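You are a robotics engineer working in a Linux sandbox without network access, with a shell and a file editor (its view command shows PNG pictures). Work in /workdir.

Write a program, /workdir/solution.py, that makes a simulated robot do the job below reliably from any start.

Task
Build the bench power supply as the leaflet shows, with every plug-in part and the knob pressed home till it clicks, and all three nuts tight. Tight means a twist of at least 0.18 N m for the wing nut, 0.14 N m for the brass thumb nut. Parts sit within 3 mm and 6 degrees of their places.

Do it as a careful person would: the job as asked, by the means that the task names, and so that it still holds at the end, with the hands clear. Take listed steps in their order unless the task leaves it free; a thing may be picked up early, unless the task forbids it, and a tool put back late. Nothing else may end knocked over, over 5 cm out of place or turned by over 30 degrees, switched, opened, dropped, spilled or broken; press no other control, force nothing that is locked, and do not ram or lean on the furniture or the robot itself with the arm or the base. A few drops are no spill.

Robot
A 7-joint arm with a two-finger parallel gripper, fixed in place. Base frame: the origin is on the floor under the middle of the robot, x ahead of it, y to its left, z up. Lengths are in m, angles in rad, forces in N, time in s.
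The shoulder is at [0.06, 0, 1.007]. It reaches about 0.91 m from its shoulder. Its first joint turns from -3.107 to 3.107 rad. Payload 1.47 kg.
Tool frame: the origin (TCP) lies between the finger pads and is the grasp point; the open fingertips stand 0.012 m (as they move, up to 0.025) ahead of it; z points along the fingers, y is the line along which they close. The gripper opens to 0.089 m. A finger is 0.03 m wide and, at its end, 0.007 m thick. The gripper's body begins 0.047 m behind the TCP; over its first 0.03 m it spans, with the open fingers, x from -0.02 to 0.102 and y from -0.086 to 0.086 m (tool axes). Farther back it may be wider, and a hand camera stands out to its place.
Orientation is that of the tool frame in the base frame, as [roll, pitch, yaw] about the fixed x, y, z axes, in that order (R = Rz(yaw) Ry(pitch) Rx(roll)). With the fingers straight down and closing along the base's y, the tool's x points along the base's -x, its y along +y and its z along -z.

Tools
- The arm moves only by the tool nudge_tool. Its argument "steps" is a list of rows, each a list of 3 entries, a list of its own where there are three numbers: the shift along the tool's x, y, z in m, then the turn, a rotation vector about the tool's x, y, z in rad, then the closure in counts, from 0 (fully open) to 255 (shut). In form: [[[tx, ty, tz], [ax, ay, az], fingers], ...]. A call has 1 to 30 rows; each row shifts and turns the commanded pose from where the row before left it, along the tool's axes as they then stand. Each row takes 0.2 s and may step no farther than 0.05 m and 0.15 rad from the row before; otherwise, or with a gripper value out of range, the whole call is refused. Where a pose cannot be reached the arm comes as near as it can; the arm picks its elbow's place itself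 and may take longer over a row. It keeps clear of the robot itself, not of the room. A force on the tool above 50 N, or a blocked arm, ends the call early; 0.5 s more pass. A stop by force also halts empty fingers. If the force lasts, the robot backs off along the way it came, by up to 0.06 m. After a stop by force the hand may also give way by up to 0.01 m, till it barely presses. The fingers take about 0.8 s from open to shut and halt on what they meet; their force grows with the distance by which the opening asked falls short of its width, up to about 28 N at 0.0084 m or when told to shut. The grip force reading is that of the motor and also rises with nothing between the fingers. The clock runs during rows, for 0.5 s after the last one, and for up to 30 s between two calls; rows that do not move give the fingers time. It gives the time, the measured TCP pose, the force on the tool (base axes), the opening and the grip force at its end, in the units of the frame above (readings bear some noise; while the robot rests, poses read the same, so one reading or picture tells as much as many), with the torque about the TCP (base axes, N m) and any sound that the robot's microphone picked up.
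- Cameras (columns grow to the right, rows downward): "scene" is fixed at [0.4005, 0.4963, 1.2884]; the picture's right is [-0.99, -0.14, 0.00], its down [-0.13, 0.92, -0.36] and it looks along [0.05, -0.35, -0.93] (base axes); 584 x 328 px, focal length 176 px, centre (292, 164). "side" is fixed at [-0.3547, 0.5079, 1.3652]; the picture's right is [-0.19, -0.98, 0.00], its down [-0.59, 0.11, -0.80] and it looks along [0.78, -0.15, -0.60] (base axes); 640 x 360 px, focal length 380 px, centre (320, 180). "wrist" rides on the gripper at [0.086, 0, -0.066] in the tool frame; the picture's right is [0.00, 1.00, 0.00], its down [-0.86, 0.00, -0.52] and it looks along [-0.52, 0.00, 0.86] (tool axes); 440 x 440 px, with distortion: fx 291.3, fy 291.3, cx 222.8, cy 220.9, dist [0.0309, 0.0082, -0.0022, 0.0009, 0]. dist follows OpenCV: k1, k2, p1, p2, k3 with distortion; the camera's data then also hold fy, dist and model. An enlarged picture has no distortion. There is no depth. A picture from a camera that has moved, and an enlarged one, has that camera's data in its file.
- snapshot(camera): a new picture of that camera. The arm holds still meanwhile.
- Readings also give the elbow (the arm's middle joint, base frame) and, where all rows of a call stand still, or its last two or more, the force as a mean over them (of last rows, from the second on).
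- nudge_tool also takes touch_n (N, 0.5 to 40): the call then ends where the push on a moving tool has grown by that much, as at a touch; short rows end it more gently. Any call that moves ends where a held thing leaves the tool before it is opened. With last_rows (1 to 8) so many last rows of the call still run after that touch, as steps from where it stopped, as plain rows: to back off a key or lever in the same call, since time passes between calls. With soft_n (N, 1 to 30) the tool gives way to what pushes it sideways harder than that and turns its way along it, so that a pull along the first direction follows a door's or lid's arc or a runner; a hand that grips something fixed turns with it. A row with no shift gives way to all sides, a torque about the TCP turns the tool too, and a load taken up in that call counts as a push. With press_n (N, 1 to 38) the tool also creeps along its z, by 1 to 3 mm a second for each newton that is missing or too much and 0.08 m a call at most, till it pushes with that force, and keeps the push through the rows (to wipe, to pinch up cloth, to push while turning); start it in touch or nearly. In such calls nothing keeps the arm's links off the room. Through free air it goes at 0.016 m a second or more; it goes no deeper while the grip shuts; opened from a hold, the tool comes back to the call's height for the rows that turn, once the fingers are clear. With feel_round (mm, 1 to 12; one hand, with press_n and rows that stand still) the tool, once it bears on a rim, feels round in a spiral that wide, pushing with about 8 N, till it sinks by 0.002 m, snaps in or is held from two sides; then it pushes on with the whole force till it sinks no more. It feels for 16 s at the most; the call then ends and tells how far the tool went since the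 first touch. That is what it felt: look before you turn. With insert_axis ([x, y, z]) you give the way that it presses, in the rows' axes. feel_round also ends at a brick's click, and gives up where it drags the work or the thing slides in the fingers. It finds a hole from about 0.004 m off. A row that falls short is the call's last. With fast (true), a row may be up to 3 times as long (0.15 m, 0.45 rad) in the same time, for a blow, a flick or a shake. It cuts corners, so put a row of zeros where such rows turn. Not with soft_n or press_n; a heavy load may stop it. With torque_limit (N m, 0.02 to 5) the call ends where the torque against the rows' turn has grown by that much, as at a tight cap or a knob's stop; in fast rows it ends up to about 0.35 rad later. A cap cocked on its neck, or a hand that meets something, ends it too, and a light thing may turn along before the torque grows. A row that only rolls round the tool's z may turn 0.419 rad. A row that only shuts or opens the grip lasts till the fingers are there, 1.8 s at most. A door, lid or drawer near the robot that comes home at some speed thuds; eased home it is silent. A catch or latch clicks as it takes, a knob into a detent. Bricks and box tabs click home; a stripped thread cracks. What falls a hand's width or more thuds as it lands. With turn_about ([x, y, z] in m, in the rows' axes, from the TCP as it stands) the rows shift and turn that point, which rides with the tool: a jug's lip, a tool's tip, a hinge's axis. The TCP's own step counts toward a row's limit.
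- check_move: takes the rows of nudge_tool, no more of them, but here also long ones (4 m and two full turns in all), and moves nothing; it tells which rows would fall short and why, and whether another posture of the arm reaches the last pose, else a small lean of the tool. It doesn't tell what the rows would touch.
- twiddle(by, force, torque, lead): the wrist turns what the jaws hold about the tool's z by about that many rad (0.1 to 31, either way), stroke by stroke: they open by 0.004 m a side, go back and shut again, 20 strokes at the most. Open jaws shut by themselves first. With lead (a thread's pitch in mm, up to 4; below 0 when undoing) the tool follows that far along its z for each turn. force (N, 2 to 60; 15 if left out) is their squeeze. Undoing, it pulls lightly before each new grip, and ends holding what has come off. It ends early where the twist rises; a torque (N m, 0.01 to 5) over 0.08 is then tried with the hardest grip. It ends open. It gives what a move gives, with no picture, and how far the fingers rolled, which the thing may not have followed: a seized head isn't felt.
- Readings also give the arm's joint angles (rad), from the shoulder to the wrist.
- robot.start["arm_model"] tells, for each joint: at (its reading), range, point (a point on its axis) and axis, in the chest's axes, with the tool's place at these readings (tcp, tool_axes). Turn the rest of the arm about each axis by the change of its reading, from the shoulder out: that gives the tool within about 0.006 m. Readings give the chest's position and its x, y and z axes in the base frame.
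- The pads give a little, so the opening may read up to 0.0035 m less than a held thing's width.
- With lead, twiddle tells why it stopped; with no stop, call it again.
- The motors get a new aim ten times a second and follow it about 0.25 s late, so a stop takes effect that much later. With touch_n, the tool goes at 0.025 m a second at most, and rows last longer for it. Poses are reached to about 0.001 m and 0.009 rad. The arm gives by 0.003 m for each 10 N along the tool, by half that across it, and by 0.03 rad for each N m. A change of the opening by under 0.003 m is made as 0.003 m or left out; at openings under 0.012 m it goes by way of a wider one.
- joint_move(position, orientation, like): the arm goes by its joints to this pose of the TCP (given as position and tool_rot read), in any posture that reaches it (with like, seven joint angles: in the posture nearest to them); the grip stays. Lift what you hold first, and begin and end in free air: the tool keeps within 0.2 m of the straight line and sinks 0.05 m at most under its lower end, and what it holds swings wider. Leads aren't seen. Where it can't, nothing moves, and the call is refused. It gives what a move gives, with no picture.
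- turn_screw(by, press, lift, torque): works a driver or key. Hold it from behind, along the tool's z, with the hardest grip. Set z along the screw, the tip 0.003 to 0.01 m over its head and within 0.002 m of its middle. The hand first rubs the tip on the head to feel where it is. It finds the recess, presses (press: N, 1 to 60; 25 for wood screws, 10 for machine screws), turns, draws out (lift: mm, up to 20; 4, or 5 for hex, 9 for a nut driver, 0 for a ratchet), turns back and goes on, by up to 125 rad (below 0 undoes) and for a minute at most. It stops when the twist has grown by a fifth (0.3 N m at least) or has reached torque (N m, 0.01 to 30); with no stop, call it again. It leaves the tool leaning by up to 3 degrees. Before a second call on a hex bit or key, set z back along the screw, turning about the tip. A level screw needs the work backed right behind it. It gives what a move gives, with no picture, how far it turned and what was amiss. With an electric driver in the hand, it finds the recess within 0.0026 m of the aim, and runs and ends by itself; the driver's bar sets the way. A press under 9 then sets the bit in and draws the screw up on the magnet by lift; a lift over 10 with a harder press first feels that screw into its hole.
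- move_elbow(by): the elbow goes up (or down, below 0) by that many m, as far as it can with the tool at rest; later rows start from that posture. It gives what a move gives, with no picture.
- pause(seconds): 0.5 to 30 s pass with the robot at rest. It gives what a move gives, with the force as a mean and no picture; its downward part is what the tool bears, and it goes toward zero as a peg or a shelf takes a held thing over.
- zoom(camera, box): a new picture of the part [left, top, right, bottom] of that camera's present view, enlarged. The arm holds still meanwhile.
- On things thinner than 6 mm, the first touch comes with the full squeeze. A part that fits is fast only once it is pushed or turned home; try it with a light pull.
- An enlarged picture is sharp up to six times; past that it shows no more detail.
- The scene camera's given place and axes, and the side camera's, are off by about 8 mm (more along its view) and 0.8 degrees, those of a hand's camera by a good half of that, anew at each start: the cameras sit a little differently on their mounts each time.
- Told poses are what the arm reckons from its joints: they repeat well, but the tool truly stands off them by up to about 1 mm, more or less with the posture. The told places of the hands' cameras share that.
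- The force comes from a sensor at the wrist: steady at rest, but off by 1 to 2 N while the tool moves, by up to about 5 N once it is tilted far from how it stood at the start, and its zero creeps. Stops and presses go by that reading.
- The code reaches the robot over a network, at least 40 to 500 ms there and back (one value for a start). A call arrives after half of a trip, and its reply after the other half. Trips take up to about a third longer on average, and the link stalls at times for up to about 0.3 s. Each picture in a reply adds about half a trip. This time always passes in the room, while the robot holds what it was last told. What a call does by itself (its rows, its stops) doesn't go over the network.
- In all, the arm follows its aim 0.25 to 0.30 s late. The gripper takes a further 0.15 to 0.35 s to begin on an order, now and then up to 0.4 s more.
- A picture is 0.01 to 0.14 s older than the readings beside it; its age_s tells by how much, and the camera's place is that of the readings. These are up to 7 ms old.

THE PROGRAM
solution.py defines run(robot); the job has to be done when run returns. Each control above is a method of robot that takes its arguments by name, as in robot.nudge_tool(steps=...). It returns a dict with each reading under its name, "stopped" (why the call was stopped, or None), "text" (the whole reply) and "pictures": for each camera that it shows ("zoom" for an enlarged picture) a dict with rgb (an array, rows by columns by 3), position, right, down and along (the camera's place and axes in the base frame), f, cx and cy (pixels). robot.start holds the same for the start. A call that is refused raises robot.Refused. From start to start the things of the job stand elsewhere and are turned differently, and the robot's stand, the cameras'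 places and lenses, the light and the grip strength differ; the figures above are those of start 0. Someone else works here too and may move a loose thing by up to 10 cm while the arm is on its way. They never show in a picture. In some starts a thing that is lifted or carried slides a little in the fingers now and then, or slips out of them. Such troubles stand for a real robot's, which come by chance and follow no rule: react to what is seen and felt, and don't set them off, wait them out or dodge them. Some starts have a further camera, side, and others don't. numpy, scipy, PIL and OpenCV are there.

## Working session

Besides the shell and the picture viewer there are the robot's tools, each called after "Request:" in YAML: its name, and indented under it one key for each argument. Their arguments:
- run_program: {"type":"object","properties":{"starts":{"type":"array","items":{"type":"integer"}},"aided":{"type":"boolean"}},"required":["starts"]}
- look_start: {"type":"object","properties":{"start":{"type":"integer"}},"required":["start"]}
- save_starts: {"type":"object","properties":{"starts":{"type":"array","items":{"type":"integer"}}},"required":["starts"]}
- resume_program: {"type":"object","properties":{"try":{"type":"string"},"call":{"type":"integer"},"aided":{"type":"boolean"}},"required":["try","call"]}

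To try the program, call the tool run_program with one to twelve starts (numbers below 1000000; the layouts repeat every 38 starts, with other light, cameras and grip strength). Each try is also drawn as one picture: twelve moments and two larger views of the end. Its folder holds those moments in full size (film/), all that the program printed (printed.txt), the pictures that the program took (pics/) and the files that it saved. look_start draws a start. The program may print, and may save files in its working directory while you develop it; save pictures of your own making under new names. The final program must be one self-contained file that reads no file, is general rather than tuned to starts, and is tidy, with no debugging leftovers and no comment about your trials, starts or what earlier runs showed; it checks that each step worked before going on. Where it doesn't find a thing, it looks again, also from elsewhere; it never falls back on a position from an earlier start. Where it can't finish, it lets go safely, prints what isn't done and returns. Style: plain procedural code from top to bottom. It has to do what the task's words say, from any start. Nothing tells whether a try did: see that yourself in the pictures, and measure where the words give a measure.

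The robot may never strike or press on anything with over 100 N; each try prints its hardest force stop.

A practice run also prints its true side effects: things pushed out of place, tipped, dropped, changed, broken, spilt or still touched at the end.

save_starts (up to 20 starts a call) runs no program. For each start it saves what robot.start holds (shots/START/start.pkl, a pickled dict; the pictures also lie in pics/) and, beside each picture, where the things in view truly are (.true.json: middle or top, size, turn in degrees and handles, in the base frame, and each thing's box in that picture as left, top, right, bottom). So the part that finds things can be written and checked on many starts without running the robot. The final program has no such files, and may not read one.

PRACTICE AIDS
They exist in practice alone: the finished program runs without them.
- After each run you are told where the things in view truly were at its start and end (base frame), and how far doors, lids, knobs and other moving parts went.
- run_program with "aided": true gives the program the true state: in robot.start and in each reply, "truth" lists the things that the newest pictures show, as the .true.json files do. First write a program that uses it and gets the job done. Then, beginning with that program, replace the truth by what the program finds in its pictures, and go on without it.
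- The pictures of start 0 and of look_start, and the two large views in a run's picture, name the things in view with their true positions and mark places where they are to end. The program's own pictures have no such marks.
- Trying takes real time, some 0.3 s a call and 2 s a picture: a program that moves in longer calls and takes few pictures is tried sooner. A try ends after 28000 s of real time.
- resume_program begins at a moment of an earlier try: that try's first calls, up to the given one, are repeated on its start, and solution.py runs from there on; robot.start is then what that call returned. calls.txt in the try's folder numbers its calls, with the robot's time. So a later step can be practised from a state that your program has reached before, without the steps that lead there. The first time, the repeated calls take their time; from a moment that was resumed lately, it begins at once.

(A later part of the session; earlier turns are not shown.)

```bash
cd /workdir && cat src/c_edges.py src/d_find.py
```

```text
# ---------------------------------------------------------------- fitting a shape to edges

def project(view, points):
    """Pixels and depths of points of the bench frame."""
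    local = (points - view['camera'][:3, 3]) @ view['camera'][:3, :3]
    depth = np.maximum(local[..., 2], 1.0)
    return local[..., :2] * (view['f'] / depth)[..., None] + view['centre'], depth


def within(view, pixels, border=0):
    height, width = view['rgb'].shape[:2]
    return ((pixels >= border) & (pixels <= np.array([width, height]) - 1 - border)).all(-1)


def outline(shape, pose, view, screens=()):
    """The shape's edge points that the view sees: indices, places in the shape's frame."""
    rows = shape['edges']
    eye = apply(inverse(pose), view['camera'][:3, 3])
    rays = unit(eye - rows[:, :3])
    first, second, fillet = rows[:, 6:9], rows[:, 9:12], rows[:, 12:13]
    facing_a, facing_b = np.sum(rays * first, 1), np.sum(rays * second, 1)
    bend = np.sum(first * second, 1)
    rim = facing_a * facing_b < 0
    crease = (np.minimum(facing_a, facing_b) > 0.12) & (bend < 0.85)
    end_on = np.abs(np.sum(rays * rows[:, 3:6], 1)) > 0.97
    outward = unit(np.cross(rows[:, 3:6], rays))
    outward *= np.sign(np.sum(outward * (first + second), 1))[:, None]
    outward[~rim] = unit(first + second)[~rim]
    points = rows[:, :3] + fillet * (outward - (first + second) / (1 + bend)[:, None])
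    seen = np.where((rim | crease) & ~end_on)[0]
    seen = seen[within(view, project(view, apply(pose, points[seen]))[0], 4)]
    seen = seen[~hidden(shape['solids'], rows[seen, :3], eye)]
    seen = seen[~hidden(screens, apply(pose, rows[seen, :3]), view['camera'][:3, 3])]
    return seen, points[seen]


def match_edges(shape, pose, view, reach, screens=()):
    """For each edge point, the nearest clear edge of the picture within reach (mm)."""
    seen, points = outline(shape, pose, view, screens)
    if len(seen) == 0:
        return None
    pixels, depth = project(view, apply(pose, points))
    ahead = project(view, apply(pose, points + shape['edges'][seen, 3:6]))[0] - pixels
    scale = view['f'] / np.median(depth)
    along = unit(ahead)
    across = along[:, ::-1] * [-1, 1]
    span = max(2.5, reach * scale)
    pitch = max(0.7, span / 14)
    steps = np.arange(-int(span / pitch) - 2, int(span / pitch) + 3) * pitch
    line = pixels[:, None] + across[:, None] * steps[None, :, None]
    picture = view['smooth'] if pitch > 1.5 else view['tone']
    profile = sum(cv2.remap(picture, (line + along[:, None] * side).astype('f4'), None,
                            cv2.INTER_LINEAR, borderMode=cv2.BORDER_REPLICATE)
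                  for side in np.array([-1, 0, 1]) * max(1.2, 0.3 * scale)) / 3
    slope = np.linalg.norm(profile[:, 2:] - profile[:, :-2], axis=2) / (2 * pitch)
    left, middle, right = slope[:, :-2], slope[:, 1:-1], slope[:, 2:]
    strength = middle / (middle + 6.0) * ((middle >= left) & (middle > right) & (middle > 1.5))
    best = np.argmax(strength * np.exp(-0.5 * (steps[2:-2] / (0.75 * span)) ** 2), 1)
    left, middle, right, strength = (a[np.arange(len(best)), best]
                                     for a in (left, middle, right, strength))
    fraction = 0.5 * (left - right) / np.minimum(left - 2 * middle + right, -1e-6)
    offset = steps[2:-2][best] + np.clip(fraction, -0.5, 0.5) * pitch
    return dict(view=view, seen=seen, points=points, across=across, scale=scale,
                found=pixels + across * offset[:, None], strength=strength,
                length=shape['edges'][seen, 13] * np.linalg.norm(ahead, axis=1) / scale)


def misfit(match, pose):
    """How far (mm) the edges found lie beside the edges of the shape at this pose."""
    pixels = project(match['view'], apply(pose, match['points']))[0]
    return np.sum((pixels - match['found']) * match['across'], 1) / match['scale']


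def solve(errors, weights, size, reach, prior):
    """Robust Gauss-Newton; prior(x) gives extra errors that are not down-weighted."""
    x = np.zeros(size)
    probes = np.eye(size) * 1e-5
    error, extra = errors(x), prior(x)
    slopes = np.array([errors(p) - error for p in probes]).T / 1e-5
    extra_slopes = np.array([prior(p) - extra for p in probes]).T / 1e-5
    for width in (1.0, 0.6, 0.4, 0.3, 0.25):
        w = weights / (1 + ((error + slopes @ x) / (width * reach)) ** 2) ** 2
        x = -np.linalg.solve(slopes.T @ (slopes * w[:, None]) + extra_slopes.T @ extra_slopes,
                             slopes.T @ (w * error) + extra_slopes.T @ extra)
    return x


def fit_edges(shape, pose, views, reaches=(2.5, 1.5, 1.0, 0.6, 0.5), screens=(), belief=None):
    """Refines a pose; belief(pose) gives errors for what else is known about it."""
    damping = np.array([1, 1, 1, 10, 10, 10]) * 0.25
    for reach in reaches:
        matches = [match_edges(shape, pose, v, reach, [*screens, *v['screens']]) for v in views]
        matches = [m for m in matches if m]
        if not matches:
            break
        step = solve(
            lambda x: np.concatenate([misfit(m, pose @ twist(x)) for m in matches]),
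            np.concatenate([m['strength'] * m['length'] for m in matches]), 6, reach,
            lambda x: np.r_[x * damping, belief(pose @ twist(x)) if belief else []])
        pose = pose @ twist(step)
    return pose


def edge_support(shape, pose, views, screens=()):
    """The length (mm) of the shape's edges that the views confirm, and the length in view."""
    confirmed = total = 0.0
    for view in views:
        m = match_edges(shape, pose, view, 0.6, [*screens, *view['screens']])
        if m:
            near = np.exp(-0.5 * (misfit(m, pose) / max(0.3, 0.8 / m['scale'])) ** 2)
            confirmed += np.sum(m['length'] * near * np.minimum(1, m['strength'] / 0.4))
            total += m['length'].sum()
    return confirmed, total


# ---------------------------------------------------------------- finding a shape by its colours

# How each material looks, from shade to gleam, in a picture where the plate is PLATE.
PLATE = np.array([125.0, 145.0, 165.0])
LOOKS = {
    'plate': [(42, 48, 53), (125, 145, 165), (160, 184, 205)],
    'mat': [(42, 58, 46), (108, 152, 128), (135, 190, 158)],
    'wood': [(75, 56, 36), (200, 159, 109), (250, 208, 150)],
    'board': [(80, 48, 20), (197, 120, 46), (222, 133, 30), (150, 88, 22), (175, 112, 64), (235, 160, 98)],
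    'black': [(48, 36, 26), (12, 11, 9), (50, 50, 50), (106, 103, 103)],
    'hole': [(10, 9, 7), (40, 36, 22), (100, 96, 88)],
    'core': [(110, 42, 5), (60, 18, 3), (18, 15, 13), (88, 84, 87)],
    'white': [(66, 67, 62), (130, 125, 110), (162, 158, 147), (255, 250, 244), (310, 310, 305)],
    'ivory': [(100, 70, 40), (147, 125, 90), (230, 225, 207), (290, 288, 275), (130, 125, 105)],
    'steel': [(45, 45, 42), (120, 112, 92), (190, 180, 160), (330, 330, 330), (200, 205, 210),
              (95, 110, 120), (50, 60, 62)],
    'red': [(65, 28, 29), (142, 38, 34), (255, 72, 60), (190, 78, 78), (255, 110, 105), (295, 190, 190)],
    'rubber': [(65, 28, 22), (188, 90, 76), (235, 130, 115)],
    'copper': [(45, 24, 12), (95, 39, 9), (193, 87, 27), (260, 165, 95)],
    'orange': [(85, 46, 30), (180, 104, 68), (150, 80, 32), (280, 165, 72), (300, 190, 95), (275, 220, 172)],
    'yellow': [(88, 74, 32), (230, 202, 110), (268, 243, 97), (305, 270, 155), (245, 236, 170)],
    'brass': [(48, 33, 8), (62, 62, 28), (90, 80, 38), (215, 162, 48), (250, 195, 66), (290, 260, 115),
              (330, 330, 270)],
    'green': [(32, 54, 35), (60, 97, 63), (110, 198, 108), (120, 202, 128), (160, 240, 170)],
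    'card': [(30, 48, 26), (55, 106, 69), (95, 155, 108), (120, 165, 138)],
    'blue': [(27, 41, 58), (43, 68, 105), (66, 108, 184), (90, 132, 208), (138, 175, 238)],
    'purple': [(36, 29, 47), (75, 57, 96), (156, 104, 200), (172, 106, 220), (175, 128, 215), (215, 170, 250)],
}
MATERIALS = list(LOOKS)
BACKGROUNDS = ('wood', 'mat', 'plate', 'board')


def likelihoods(gain):
    """For 32 levels of red, green and blue, the log-likelihood of each material."""
    levels = lattice(*[np.arange(32) * 8 + 3.5] * 3)[:, [1, 0, 2]].astype('f4')
    table = []
    for looks in LOOKS.values():
        chain = np.vstack([np.linspace(a, b, int(np.abs(np.subtract(a, b)).max() / 9) + 2)
                           for a, b in zip(looks, looks[1:])])
        chain = np.minimum(chain * gain, 252).astype('f4')
        squares = np.sum(levels ** 2, 1)[:, None] - 2 * levels @ chain.T + np.sum(chain ** 2, 1)
        table.append(-0.5 * (squares / (5.5 + 0.03 * chain.max(1)) ** 2).min(1))
    return np.maximum(np.array(table).T, -8)


def silhouette(view, solid):
    """The corners, in pixels, of as much of a solid as lies before the camera, or None."""
    corners = np.vstack([solid['low'], solid['high']])
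    depth = (corners - view['camera'][:3, 3]) @ view['camera'][:3, 2] - 15
    front, back = depth > 0, depth <= 0
    if front.any():
        share = (depth[front, None] / (depth[front, None] - depth[back]))[..., None]
        cuts = corners[front, None] * (1 - share) + corners[back] * share
        pixels = project(view, np.vstack([corners[front], cuts.reshape(-1, 3)]))[0]
        if (pixels.max(0) > 0).all() and (pixels.min(0) < view['rgb'].shape[1::-1]).all():
            return cv2.convexHull(np.round(pixels).astype('i4'))
    return None


def paint(view, picture, solids, value):
    for corners in (silhouette(view, solid) for solid in solids):
        if corners is not None:
            cv2.fillConvexPoly(picture, corners, value)
    return picture


def explain(view, explained, mask, colour):
    """Notes that this colour is to be expected in and round the mask."""
    at = np.flatnonzero(cv2.dilate(mask, np.ones((5, 5))))
    fits = view['table'][view['levels'].flat[at], MATERIALS.index(colour)] if colour in LOOKS else -1
    explained.flat[at] = np.maximum(explained.flat[at], fits)


def read_colours(job, view):
    """Sets the view's colour table, for the exposure that the bench's own surfaces show."""
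    ground = np.full(view['rgb'].shape[:2], 255, 'u1')
    for solid in GROUND + moved(BOARD, job['board']):
        paint(view, ground, [solid], MATERIALS.index(solid['colour']))
    sight = np.zeros_like(ground)
    sight[1:-1, 1:-1] = 1
    paint(view, sight, view['screens'], 0)
    ratios = [np.ones(1)]
    for name in BACKGROUNDS:
        shown = view['tone'][::3, ::3][(ground + 1)[::3, ::3] * sight[::3, ::3] == MATERIALS.index(name) + 1]
        ratio = shown / LOOKS[name][1] / job['cast']
        ratios.append(ratio[ratio.max(1) < 1.3 * ratio.min(1), 1])
    gain = job['cast'] * np.median(np.concatenate(ratios))
    view.update(table=likelihoods(gain), levels=(view['tone'].astype('i4') // 8) @ [1024, 32, 1],
                sight=sight, gain=gain, ground=ground)
    view['bare'] = np.where(ground == 255, -1, np.maximum(view['table'].max(1) - 2.5, -4)[view['levels']])
    for name in BACKGROUNDS:
        explain(view, view['bare'], (ground == MATERIALS.index(name)).astype('u1'), name)


def expect(job, view, solids):
    """Sets, for each pixel, how well the bench and these solids explain it."""
    if 'table' not in view:
        read_colours(job, view)
    view['explained'] = view['bare'].copy()
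    for colour in {s['colour'] for s in solids}:
        mask = paint(view, np.zeros_like(view['sight']), [s for s in solids if s['colour'] == colour], 1)
        explain(view, view['explained'], mask, colour)


def evidence(view, points, materials):
    """How much each point's pixel speaks for its material, and whether it is in sight."""
    pixels = project(view, points)[0] + 0.5
    height, width = view['levels'].shape
    at = (np.clip(pixels[..., 1], 0, height - 1).astype('i4') * width
          + np.clip(pixels[..., 0], 0, width - 1).astype('i4'))
    fits = view['table'].take(view['levels'].take(at) * len(MATERIALS) + materials)
    return np.maximum(fits - view['explained'].take(at), -2.5), view['sight'].take(at)


def colour_scores(shape, poses, views):
    """The evidence over the shape's silhouette at each pose, and the silhouette's area (mm2)."""
    points, areas, materials = shape['faces']
    turned = np.swapaxes(poses[:, :3, :3], 1, 2).astype('f4')
    points, areas = points @ turned + poses[:, None, :3, 3].astype('f4'), areas @ turned
    score = area = count = 0.0
    for view in views:
        rays = view['camera'][:3, 3].astype('f4') - points
        facing = np.einsum('ijk,ijk->ij', areas, rays) * view['range'] ** 2
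        facing /= np.linalg.norm(rays.mean(1, keepdims=True), axis=2) ** 3
        value, in_sight = evidence(view, points, materials)
        weight = np.maximum(facing, 0) * in_sight
        score, area, count = score + weight * value, area + weight, count + in_sight
    count = np.maximum(count, 1)
    return np.sum(score / count, 1), np.sum(area / count, 1)


def jiggle(poses, centre, shifts, turns):
    """Copies of each pose, shifted at random and turned at random about the shape's centre."""
    random = np.random.default_rng(int(abs(poses.sum()) * 1e3))
    poses = np.repeat(poses[:, None], 24, 1)
    sizes = random.uniform(0.2, 1, (*poses.shape[:2], 1)) * (np.arange(24) > 0)[:, None]
    spin = Rotation.from_rotvec((random.normal(size=(*poses.shape[:2], 3)) * sizes
                                 * np.radians(turns)).reshape(-1, 3)).as_matrix()
    pivots = poses[..., :3, :3] @ centre + poses[..., :3, 3]
    poses[..., :3, :3] = spin.reshape(*poses.shape[:2], 3, 3) @ poses[..., :3, :3]
    poses[..., :3, 3] = (pivots + random.normal(size=pivots.shape) * sizes * shifts
                         - poses[..., :3, :3] @ centre)
    return poses


def climb(poses, centre, score, shifts, turns, rounds=12):
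    """Random hill climbing from each of the poses."""
    for size in np.geomspace(1, 0.2, rounds):
        tries = jiggle(poses, centre, np.multiply(shifts, size), np.multiply(turns, size))
        scores = score(tries.reshape(-1, 4, 4)).reshape(len(poses), -1)
        poses = tries[np.arange(len(poses)), scores.argmax(1)]
    return poses, scores.max(1)


def resting_turns(shape):
    """One rotation for each side that the shape can rest on, the upright one first."""
    ups = [(0, 0, 1), (0, 0, -1), (0, 1, 0), (1, 0, 0), (0, -1, 0), (-1, 0, 0)]
    ups = ups[:{0: 3, 1: 6, 2: 4}[shape['symmetry']]]
    turns = [np.eye(3), turn((1, 0, 0), 180), *[swing(up, UP) for up in ups[2:]]]
    return turns[:1] + turns[2:] if shape['reversible'] else turns


def likely_places(shape, views, floor, low, high):
    """Up to four places within the bounds where the shape's main colour is seen."""
    xs, ys = np.arange(low[0], high[0], 2.0), np.arange(low[1], high[1], 2.0)
    grid = lattice(xs, ys, [0])
    grid[:, 2] = height_at(floor[0], grid) + min(shape['radius'] / 2, 14)
    total, count = 0.0, 0.5
    for view in views:
        value, in_sight = evidence(view, grid, MATERIALS.index(shape['colour']))
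        total, count = total + np.maximum(value, -0.3) * in_sight, count + in_sight
    heat = cv2.GaussianBlur((total / count).reshape(len(ys), len(xs)), (0, 0), min(shape['radius'] / 5, 6))
    peaks = np.flatnonzero((heat == cv2.dilate(heat, np.ones((13, 13)))) & (heat > max(0.1, 0.3 * heat.max())))
    return grid[peaks[np.argsort(-heat.flat[peaks])[:4]]]


def seeing(views, point):
    return [v for v in views if within(v, project(v, point)[0], -30)]


def resting_scores(shape, poses, views, floor):
    """The colour evidence, less a penalty for sinking into the floor or floating over it."""
    gap = np.maximum(-headroom(floor[0], poses, shape['body']), headroom(floor[1], poses, shape['hull']))
    return colour_scores(shape, poses, views)[0] - np.maximum(gap - 1, 0) * shape['radius'] * 2


def flat_poses(shape, place, views, floor):
    """The likely poses of a shape that lies flat near a place, as score, side and pose."""
    def score(poses):
        return resting_scores(shape, poses, views, floor)

    starts, sides, mark = [], [], np.array(shape.get('mark', shape['middle']))
    for side, rest in enumerate(resting_turns(shape)):
        yaws = range(0, 360, 20) if shape['symmetry'] or abs(rest[2, 2]) < 0.5 else [0]
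        poses = np.array([frame(place + (x, y, 0), turn(UP, yaw) @ rest) @ frame(-mark)
                          for yaw in yaws for x in (-6, 0, 6) for y in (-6, 0, 6)])
        poses[:, 2, 3] -= headroom(floor[0], poses, shape['body'])
        scores = score(poses).reshape(len(yaws), 9)
        best = scores.max(1)
        peaks = np.flatnonzero((best >= np.roll(best, 1)) & (best >= np.roll(best, -1)))
        for i in sorted(peaks, key=lambda i: -best[i])[:4]:
            starts.append(poses[9 * i + scores[i].argmax()])
            sides.append(side)
    poses, scores = climb(np.array(starts), mark, score, 3.0, (0, 0, 10), 7)
    return list(zip(scores, sides, poses))


def bearing_points(shape, pose):
    """The points that a shape may rest on; in a holder or a socket its pins bear nothing."""
    seated = pose[2, 2] > 0.95 and inside(HOLDERS, apply(pose, [(0, 0, -4)])).any()
    return shape['body' if seated else 'hull']


def at_rest(shape, pose, floor, flat):
    """A belief that the shape stays on what is under it, and with the same side up if it is flat."""
    points = bearing_points(shape, pose)
    under = height_at(floor[0], apply(pose, points))

    def belief(other):
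        gap = (apply(other, points)[:, 2] - under).min()
        return np.r_[3 * gap / np.hypot(1, gap / 6), (other[2, :3] - pose[2, :3]) * 1000 * flat]
    return belief


def merit(shape, pose, views, screens, flat=True):
    """Colour and edge evidence for a pose, as shares of what could be had, and in all."""
    score, area = np.ravel(colour_scores(shape, pose[None], views))
    confirmed, length = edge_support(shape, pose, views, screens)
    colour, edges = score / (area + 1) / 2.5, confirmed / (length + 1)
    return dict(pose=pose, area=area, colour=colour, edges=edges, flat=flat,
                total=area ** 0.6 * (colour + 0.3) * (edges if flat else edges - 0.045))


def refine(shape, start, views, floor, screens, flat):
    """The pose that a rough one leads to, lying flat or leaning."""
    def score(poses):
        return resting_scores(shape, poses, views, floor)

    pose = climb(start[None], shape['middle'], score, 2.0, (0, 0, 4) if flat else 5, 7)[0][0]
    pose = fit_edges(shape, pose, views, (1.8, 1.2, 0.9, 0.7) if flat else (3, 2.2, 1.6, 1.2, 0.9, 0.7),
                     screens, at_rest(shape, pose, floor, flat))
    return merit(shape, pose, views, screens, flat)


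def leanings(shape, pose):
    """The pose, tipped by a good bit in each of four ways."""
    middle = apply(pose, shape['middle'])
    along = unit(pose[:3, 2] * [1, 1, 0] if abs(pose[2, 2]) < 0.7 else pose[:3, 0] * [1, 1, 0])
    return [frame(middle, turn(axis, angle)) @ frame(-middle) @ pose
            for axis in (along, np.cross(UP, along)) for angle in (-24, 24)]


def floor_of(job):
    """The height of the fixed things, narrowed and widened a little."""
    heights = draw_heights(job['ground'].copy(), fixtures(job))
    return -widen(-heights, 1.5), widen(heights, 1.5)


def near(solids, point, distance):
    return [s for s in solids if np.max(s['normals'] @ point - s['offsets']) < distance]


def find_part(job, part, views, low, high):
    """The best pose of a part within the bounds, as merit() gives it, or None."""
    shape, known = part['shape'], fixtures(job) + solids_of(others(job, part))
    for view in views:
        expect(job, view, known + FURNITURE)
    found = []
    for number, place in enumerate(likely_places(shape, views, job['floor'], low, high)):
        found += [(score, (number, side), pose)
                  for score, side, pose in flat_poses(shape, place, seeing(views, place), job['floor'])]
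    found.sort(key=lambda f: -f[0])
    chosen, tried = [], []
    for score, side, pose in found:
        if score > max(0, 0.5 * found[0][0]) and tried.count(side) < 2 and len(tried) < 9:
            chosen.append(pose)
            tried += [side] * (1 if shape['symmetry'] else 2)

    def rate(pose, flat):
        middle = apply(pose, shape['middle'])
        return refine(shape, pose, seeing(views, middle), job['floor'], near(known, middle, 45), flat)

    if part['pose'] is not None and seeing(views, middle_of(part)):
        chosen.append(part['pose'])
    rated = sorted((rate(pose, True) for pose in chosen), key=lambda r: -r['total'])
    for first in rated[:4]:
        if first['total'] > 0.7 * rated[0]['total']:
            tipped = leanings(shape, first['pose']) if rated[0]['edges'] < 0.68 else []
            rated += [rate(pose, False) for pose in (first['pose'], *tipped)]
    return max(rated, key=lambda r: r['total'], default=None)
```

```bash
cd /workdir && cat src/e_arm.py src/f_look.py
```

```text
# ---------------------------------------------------------------- the arm

class Setback(Exception):
    """A step did not work; the message says what was seen or felt."""


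def arm_model(start):
    model, chest = start['arm_model'], np.array(start['chest position'])
    return dict(at=np.array(model['at']), range=np.array(model['range']),
                points=(np.array(model['point']) + chest) * 1000, axes=unit(model['axis']),
                tool=told_pose(start))


def told_pose(reply):
    return frame(np.array(reply['position']) * 1000,
                 Rotation.from_euler('xyz', reply['tool_rot']).as_matrix())


def tool_pose(job):
    return inverse(job['bench']) @ told_pose(job['reply'])


def shoulder(job):
    return apply(inverse(job['bench']), job['arm']['points'][0])


def forward(job, angles):
    """The tool's pose and each joint's point and axis, in the bench frame."""
    arm, pose = job['arm'], inverse(job['bench'])
    turns = Rotation.from_rotvec(arm['axes'] * (angles - arm['at'])[:, None]).as_matrix()
    points, axes = np.zeros((7, 3)), np.zeros((7, 3))
    for i, (point, rotation) in enumerate(zip(arm['points'], turns)):
        points[i], axes[i] = apply(pose, point), pose[:3, :3] @ arm['axes'][i]
        pose = pose @ frame(point - rotation @ point, rotation)
    return pose @ arm['tool'], points, axes


def posture(job, pose, roll_limit=2.75):
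    """Joint angles for the pose with the elbow up and clear of the room, or None."""
    x, y = apply(job['bench'], pose[:3, 3] - 250 * pose[:3, 2])[:2] - job['arm']['points'][0, :2]
    angles = np.array([np.arctan2(y, x), 0.0, 0.0, 1.7, 0.0, 1.2, 0.0])
    low, high = job['arm']['range'].T + [[0.08], [-0.08]]
    low[[3, 4, 6]], high[[4, 6]] = (0.35, -2.2, -9), (2.2, 9)
    now = forward(job, angles)[0]
    relative = now[:3, :3].T @ swing(pose[:3, 2], now[:3, 2]) @ pose[:3, :3]
    angles[6] = np.arctan2(relative[1, 0], relative[0, 0])
    for _ in range(30):
        now, points, axes = forward(job, angles)
        error = np.r_[(pose - now)[:3, 3] / 300, rotation_vector(pose[:3, :3] @ now[:3, :3].T)]
        if np.linalg.norm(error) < 1e-3:
            angles[6] = (angles[6] + np.pi) % (2 * np.pi) - np.pi
            links = np.vstack([np.linspace(points[3], points[5], 6), points[6]])
            clear = (links[:, 2] - 60 > height_at(job['skyline'], links)).all()
            return angles if clear and abs(angles[6]) < roll_limit else None
        slopes = np.vstack([np.cross(axes, now[:3, 3] - points).T / 300, axes.T]) * [1, 1, 0.3, 1, 1, 1, 1]
        step = slopes.T @ np.linalg.solve(slopes @ slopes.T + 3e-4 * np.eye(6), error)
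        step[2] *= 0.3
        angles = np.clip(angles + step * min(1.0, 0.5 / np.abs(step).max()), low, high)
    return None


def counts(gap):
    return int(np.clip(round(255 * (1 - gap / OPEN)), 0, 255))


def rows_through(job, poses, stride, sweep=0.14):
    rows, last = [], job['aim']
    for pose in poses:
        shift, spin = (pose - last)[:3, 3], rotation_vector(last[:3, :3].T @ pose[:3, :3])
        count = int(max(np.linalg.norm(shift) / stride, np.linalg.norm(spin) / sweep)) + 1
        for k in range(count):
            axes = last[:3, :3] @ Rotation.from_rotvec(spin * k / count).as_matrix()
            rows.append([(axes.T @ shift / count / 1000).tolist(), (spin / count).tolist(),
                         counts(job['gap'])])
        last = pose
    return rows


def nudge(job, rows, **options):
    """Runs the rows and keeps track of the commanded pose; gives the reason for a stop, or None."""
    for first in range(0, len(rows), 30):
        start = job['aim']
        job['reply'] = job['robot'].nudge_tool(steps=rows[first:first + 30], **options)
        for shift, spin, _ in rows[first:first + 30]:
            job['aim'] = job['aim'] @ twist(np.r_[np.multiply(shift, 1000), spin])
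        if job['reply']['stopped'] or 'press_n' in options:
            way = options.get('insert_axis', unit((inverse(start) @ job['aim'])[:3, 3]))
            way = job['aim'][:3, :3] @ way
            job['aim'] = shifted(job['aim'], way * ((tool_pose(job) - job['aim'])[:3, 3] @ way))
            mend_aim(job, 1.0)
            return job['reply']['stopped']
    return None


def mend_aim(job, share):
    """Where the tool is further from the aim than the motors' steps explain, the aim is wrong."""
    error = inverse(job['aim']) @ tool_pose(job)
    shift, spin = error[:3, 3], rotation_vector(error)
    job['aim'] = job['aim'] @ twist(share * np.r_[shift * (np.linalg.norm(shift) > 0.85),
                                                  spin * (np.linalg.norm(spin) > 0.0075)])


def still(job, count=1):
    return [[[0, 0, 0], [0, 0, 0], counts(job['gap'])]] * count


def travel(job, *poses, stride=40.0):
    """Straight moves through free air, which have to arrive."""
    stopped = nudge(job, rows_through(job, poses, stride))
    if stopped:
        raise Setback(f'the move was stopped: {stopped}')
    mend_aim(job, 0.6)
    if np.linalg.norm((tool_pose(job) - poses[-1])[:3, 3]) > 12:
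        job['aim'] = tool_pose(job)
        raise Setback('the arm fell short of its aim')


def set_gap(job, gap):
    """Opens or shuts the fingers; gives the opening that they come to."""
    job['gap'] = gap
    nudge(job, still(job, 2))
    return job['reply']['finger_gap'] * 1000


def swing_to(job, pose, angles):
    """A move by the joints, high over the bench."""
    told = job['bench'] @ pose
    try:
        job['reply'] = job['robot'].joint_move(
            position=(told[:3, 3] / 1000).tolist(), like=angles.tolist(),
            orientation=Rotation.from_matrix(told[:3, :3]).as_euler('xyz').tolist())
    except job['robot'].Refused as refusal:
        raise Setback(f'no way to the pose: {refusal}') from None
    job['aim'] = tool_pose(job) if job['reply']['stopped'] else pose
    if job['reply']['stopped']:
        raise Setback(f'the move was stopped: {job["reply"]["stopped"]}')


def hand_points(job):
    gap = job['reply']['finger_gap'] * 1000
    points = [finger_points(gap, gap), BODY_POINTS]
    if job['held']:
        points.append(apply(job['in hand'], job['held']['shape']['edges'][::4, :3]))
    return np.vstack(points)


def go(job, goal, maps):
    """Up, across and down to a pose. A load is carried low, on a straight line if the arm can."""
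    angles = posture(job, goal, 2.95)
    if angles is None:
        raise Setback('the pose is out of reach')
    start, now, points = job['aim'], np.array(job['reply']['joint angles']), hand_points(job)
    count = int(max(np.linalg.norm((goal - start)[:2, 3]) / 36, np.abs(angles - now).sum() / 0.3,
                    np.abs(angles - now).max() / 0.13)) + 2
    arc = np.array([forward(job, now + (angles - now) * s)[0] for s in np.linspace(0, 1, count)])
    line = arc.copy()
    line[:, :3, 3] = np.linspace(start[:3, 3], goal[:3, 3], count)
    line[0], line[-1] = start, goal
    between = np.concatenate([[shifted(a, (b - a)[:3, 3] * s) for a, b in zip(line, line[1:])]
                              for s in (0, 0.33, 0.67, 1)])
    if job['held'] or np.abs(angles - now).max() < 0.25:
        if headroom(maps[9.0], between, points).min() < 10:
            line[:, 2, 3] = (between[:, 2, 3] + 12 - headroom(maps[9.0], between, points)).max()
        line[1:-1, 2, 3] = np.maximum(line[1:-1, 2, 3], line[[0, -1], 2, 3].min())
        if follows(job, line):
            for leg in ([line[0]], line[1:], [goal]):
                if len(leg) > 1 or abs((leg[0] - job['aim'])[2, 3]) > 1:
                    travel(job, *leg)
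            return
    lift = max(0.0, 45 - min(headroom(maps[9.0], arc, points).min(),
                             headroom(maps[9.0], between, points).min()))
    if lift > 0:
        travel(job, raised(start, lift))
    swing_to(job, raised(goal, lift), angles)
    if lift > 0:
        travel(job, goal)


def follows(job, poses):
    """Whether the arm can follow straight moves through the poses."""
    poses = poses[::-1][::len(poses) // 14 + 1][::-1]
    rows = rows_through(job, poses, 1000.0, 3.0)
    return 'would fall short' not in job['robot'].check_move(steps=rows)


# ---------------------------------------------------------------- looking

def camera_of(job, told):
    return inverse(job['bench']) @ told @ job['mount']


def make_view(job, picture, distance):
    axes = Rotation.from_matrix(np.array([picture['right'], picture['down'], picture['along']]).T)
    told = frame(np.array(picture['position']) * 1000, axes.as_matrix())
    tone = picture['rgb'].astype('f4')
    gap = job['reply']['finger_gap'] * 1000
    return dict(rgb=picture['rgb'], f=picture['f'], told=told, range=distance, camera=camera_of(job, told),
                centre=np.array([picture['cx'], picture['cy']]) - 0.5,
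                tone=cv2.GaussianBlur(tone, (0, 0), 0.7), smooth=cv2.GaussianBlur(tone, (0, 0), 1.6),
                screens=moved(finger_solids(gap), tool_pose(job)))


def look(job, target=None, radius=None):
    """An enlarged picture of the hand's camera, of all within the radius round the target."""
    lens = job['lens']
    size = lens['rgb'].shape[0]
    half, middle, distance = size / 2, np.array([size, size]) / 2, 450.0
    if target is not None:
        x, y, z = apply(inverse(tool_pose(job) @ LENS @ job['mount']), target)
        distance = float(np.linalg.norm([x, y, z]))
        half = np.clip(lens['f'] * radius * distance / z ** 2, size / 12, half)
        middle = np.clip(np.array([x, y]) * lens['f'] / z + [lens['cx'], lens['cy']], half, size - half)
    (left, top), side = (middle - half).astype(int).tolist(), int(2 * half)
    reply = job['robot'].zoom(camera='wrist', box=[left, top, left + side, top + side])
    return make_view(job, reply['pictures']['zoom'], distance)


def viewpoint(target, eye, heading, dip=8.0):
    """The tool pose that puts the camera at the eye, on the heading's side of the hand."""
    along = unit(target - eye)
    right = unit(np.cross(along, heading))
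    axes = np.array([right, np.cross(along, right), along]).T @ turn((1, 0, 0), -dip)
    return frame(eye, axes) @ inverse(LENS)


def go_to_see(job, target, distance, bearing, slant, maps, heading=None):
    """Brings the camera near the wanted line of sight; bearing 0 is from beyond the target."""
    outward = unit((target - shoulder(job)) * [1, 1, 0])
    wanted = turn(UP, bearing) @ (outward * np.sin(np.radians(slant)) + UP * np.cos(np.radians(slant)))
    side = (bearing + 180) % 360 - 180
    headings = [turn(UP, yaw) @ outward
                for yaw in (np.clip(side, -110, 110) if slant > 25 else 0, np.clip(side, -50, 50), 0)]
    for retreat in (0.0, 0.15, 0.3, 0.45, 0.6):
        eye = target + unit(wanted - outward * retreat) * distance
        for ahead in headings if heading is None else [heading, *headings]:
            pose = viewpoint(target, eye, ahead)
            if headroom(maps[9.0], pose, hand_points(job)) > 20 and posture(job, pose) is not None:
                go(job, pose, maps)
                return
    raise Setback('no place to look from')


def board_in(view):
    """The orange oblong's pose and the colour of the blue plate round it, or None."""
    red, green, blue = np.moveaxis(view['tone'] + 5, 2, 0)
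    orange = ((red > 1.3 * green) & (green > 1.35 * blue)).astype('u1')
    plate = (blue > 1.12 * red) & (blue > 0.98 * green)
    orange = cv2.morphologyEx(orange, cv2.MORPH_CLOSE, np.ones((5, 5)))
    eye, axes = view['camera'][:3, 3], view['camera'][:3, :3]
    for contour in sorted(cv2.findContours(orange, cv2.RETR_EXTERNAL, cv2.CHAIN_APPROX_NONE)[0],
                          key=cv2.contourArea, reverse=True)[:5]:
        patch = cv2.fillConvexPoly(np.zeros_like(orange), cv2.convexHull(contour), 1)
        border = cv2.dilate(patch, np.ones((21, 21))) > cv2.dilate(patch, np.ones((7, 7)))
        if patch.sum() < 2000 or plate[border].mean() < 0.35 or not within(view, contour, 2).all():
            continue
        rays = np.c_[(contour[:, 0] - view['centre']) / view['f'], np.ones(len(contour))] @ axes.T
        middle, sides, angle = cv2.minAreaRect((1000 * rays[:, :2] / -rays[:, 2:]).astype('f4'))
        if 1.45 < max(sides) / min(sides) < 1.75:
            drop = 1000 * (262 + 164) / sum(sides)
            place = eye + np.r_[np.array(middle) / 1000, -1] * drop
            return (frame(place, turn(UP, angle + 90 * (sides[1] > sides[0]))),
                    np.median(view['tone'][border & plate], 0))
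    return None


def level(pose):
    return pose[:2, 2] * 2000


def align(job, shape, pose, views, shift, yaw):
    """Fits a level shape whose pose is known to within about this shift (mm) and yaw (degrees)."""
    for view in views:
        expect(job, view, [])
    poses, scores = climb(np.array([pose] * 4), shape['middle'], lambda p: colour_scores(shape, p, views)[0],
                          shift, (0, 0, yaw), 16)
    return fit_edges(shape, poses[scores.argmax()], views, (2, 1.5, 1, 0.8), belief=level)


def move_frame(job, change, views=()):
    """Takes a pose of the bench frame as its new origin."""
    job['bench'], job['aim'] = job['bench'] @ change, inverse(change) @ job['aim']
    for view in views:
        view.update(screens=moved(view['screens'], inverse(change)), camera=camera_of(job, view['told']))
        view.pop('table', None)


def recognise_board(job, view, board, plate):
    """Makes the board the origin of the bench frame, if its sockets are where they belong."""
    sockets, before = job['sockets'], job['bench']
    job['cast'] = plate / PLATE / (plate / PLATE)[1]
    guesses = []
    for yaw in (0, 180):
        guess = before @ board @ frame(axes=turn(UP, yaw)) @ frame(-BOARD_MIDDLE)
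        move_frame(job, inverse(job['bench']) @ guess, [view])
        pose = align(job, sockets, frame(), [view], 6.0, 1.5)
        guesses.append((merit(sockets, pose, [view], [])['colour'], guess @ pose))
    share, best = max(guesses, key=lambda g: g[0])
    debug('board', [round(g[0], 2) for g in guesses])
    move_frame(job, inverse(job['bench']) @ (best if share > 0.4 else before))
    return share > 0.4


def find_bench(job):
    """Looks round from high up till the board is seen."""
    centre = shoulder(job)
    for radius, height in ((470, 260), (380, 330), (560, 220)):
        for bearing in (22, 60, -20, -65):
            outward = turn(UP, bearing) @ [1, 0, 0]
            eye = centre + outward * (radius - 60) + UP * height
            pose = viewpoint(centre + outward * radius - UP * 250, eye, outward)
            angles = posture(job, pose)
            if angles is None:
                continue
            lift = centre[2] + 80 - tool_pose(job)[2, 3]
            if lift > 0:
                travel(job, raised(tool_pose(job), lift))
            swing_to(job, pose, angles)
            seen = board_in(look(job))
            if seen and recognise_board(job, look(job, seen[0][:3, 3], 170), *seen):
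                job['skyline'] = widen(job['ground'], 45)
                return
    raise Setback('the board is nowhere to be seen')


def fit_mount(job, views):
    """Finds the camera's error on its mount and the board's pose that make the views agree.
    Each view may also be shifted a little, as the arm's own error differs with its posture."""
    sockets = job['sockets']
    poses = [align(job, sockets, frame(), [view], 6.0, 1.0) for view in views]
    stiffness = np.r_[[0.2] * 3, [60] * 3, [0.2] * 3, [60] * 3, [2.0] * 3 * len(views)]
    for reach in (20.0, 3.0, 2.0, 2.0, 1.5, 1.0, 0.8):
        matches = [match_edges(sockets, p, v, min(reach, 1.0), v['screens']) for p, v in zip(poses, views)]

        def placed(x):
            return [v['camera'] @ inverse(twist(x[6:12])) @ inverse(v['camera']) @ shifted(twist(x[:6]), s)
                    for v, s in zip(views, x[12:].reshape(-1, 3))]

        step = solve(lambda x: np.concatenate([misfit(m, p) for m, p in zip(matches, placed(x))]),
                     np.concatenate([m['strength'] * m['length'] for m in matches]), len(stiffness), reach,
                     lambda x: np.r_[x * stiffness, 20 * level(job['bench'] @ twist(x[:6]))])
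        job['mount'] = job['mount'] @ twist(step[6:12])
        move_frame(job, twist(step[:6]), views)
        poses = [frame(shift) for shift in step[12:].reshape(-1, 3)]
    support = [np.divide(*edge_support(sockets, pose, [view])) for pose, view in zip(poses, views)]
    debug('calibrate', np.round(support, 2), np.round(job['mount'][:3, 3], 2), np.round(np.degrees(rotation_vector(job['mount'])), 2), np.round(job['bench'][:3, 3], 2), np.round(np.degrees(rotation_vector(job['bench'])), 2), np.round(np.linalg.norm(step[12:].reshape(-1, 3), axis=1), 2))
    return np.median(support) > 0.6 and np.median(np.abs(step[12:])) < 1.0


def calibrate(job):
    """Looks at the board from all sides, to learn how the camera sits on its mount."""
    maps = height_maps(job)
    for distance in (290, 320, 260):
        views = []
        for bearing, slant in ((0, 0), (100, 42), (60, 30), (180, 15), (-60, 30), (-100, 42)):
            go_to_see(job, BOARD_MIDDLE, distance, bearing, slant, maps)
            views.append(look(job, BOARD_MIDDLE, 125))
        if fit_mount(job, views):
            return
    raise Setback('the views of the board do not agree')


def fit_plate(job, views):
    """Makes the plate the origin of the bench frame; the board has some play on it."""
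    plate = align(job, job['holders'], frame(), views, 1.5, 1.0)
    debug('plate', np.round(plate[:3, 3], 2), np.round(np.degrees(rotation_vector(plate)), 2), round(np.divide(*edge_support(job['holders'], plate, views)), 2))
    move_frame(job, plate, views)
    job['board'] = inverse(plate)
    job['floor'] = floor_of(job)


ZONES = {'left': (-285, 100, 0), 'middle': (10, 100, 0), 'right': (325, 100, 0)}
DESK = ((-445, -85), (520, 290))

# The order in which parts are sought, the plainest first, and the stretch of x to try first.
SEARCH = {
    'meter panel': (-110, 110),
    **dict.fromkeys(['transformer', 'rubber pad', 'clamp disc', 'rectifier', 'yellow fuse', 'red fuse',
                     'knob', 'wing nut'], (-445, -100)),
    **dict.fromkeys(['regulator card', 'capacitor', 'purple relay', 'orange relay', 'white relay',
                     'terminal block', 'thumb nut', 'spacer'], (100, 520)),
}


def survey_views(job, zone):
    """Pictures of a third of the desk, in four tiles from each of two sides."""
    middle, maps, views = np.array(ZONES[zone], float), height_maps(job), []
    for bearing in (-90, 90):
        go_to_see(job, middle, 420, bearing, 17, maps, heading=(0, 1, 0))
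        views += [look(job, middle + (x, y, 0), 108) for x in (-92, 92) for y in (-92, 92)]
    return views


def convincing(found):
    return found is not None and found['edges'] > 0.42 and found['colour'] > 0


def survey(job):
    """Finds the plate and the parts."""
    views = {zone: survey_views(job, zone) for zone in ZONES}
    fit_plate(job, sum(views.values(), []))
    for part in sorted(job['parts'], key=lambda p: list(SEARCH).index(p['name'])):
        left, right = SEARCH[part['name']]
        shown = [v for zone in ZONES if left < ZONES[zone][0] < right for v in views[zone]]
        found = find_part(job, part, shown, (left, DESK[0][1]), (right, DESK[1][1]))
        debug_found('survey', job, part, found, shown)
        if convincing(found):
            part['pose'] = found['pose']
            set_on_floor(job, part)


def set_on_floor(job, part):
    """Puts a part that seems to float or sink a little on what is under it."""
    gap = float(headroom(job['floor'][0], part['pose'], bearing_points(part['shape'], part['pose'])))
    if abs(gap) < 6.5:
        part['pose'] = raised(part['pose'], -gap)


def new_job(robot):
    ground = draw_heights(np.full(MAP_SIZE, DESK_TOP, 'f4'), GROUND + FURNITURE)
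    return dict(robot=robot, reply=robot.start, arm=arm_model(robot.start), gap=OPEN,
                bench=frame(), board=frame(), mount=frame(), aim=told_pose(robot.start),
                lens=robot.start['pictures']['wrist'],
                parts=make_parts(), held=None, cast=np.ones(3), sockets=make_shape(SOCKETS, 2.5, 3000),
                holders=make_shape(HOLDERS, 2.0, 1500), ground=ground, skyline=np.full(MAP_SIZE, -1e4, 'f4'))
```

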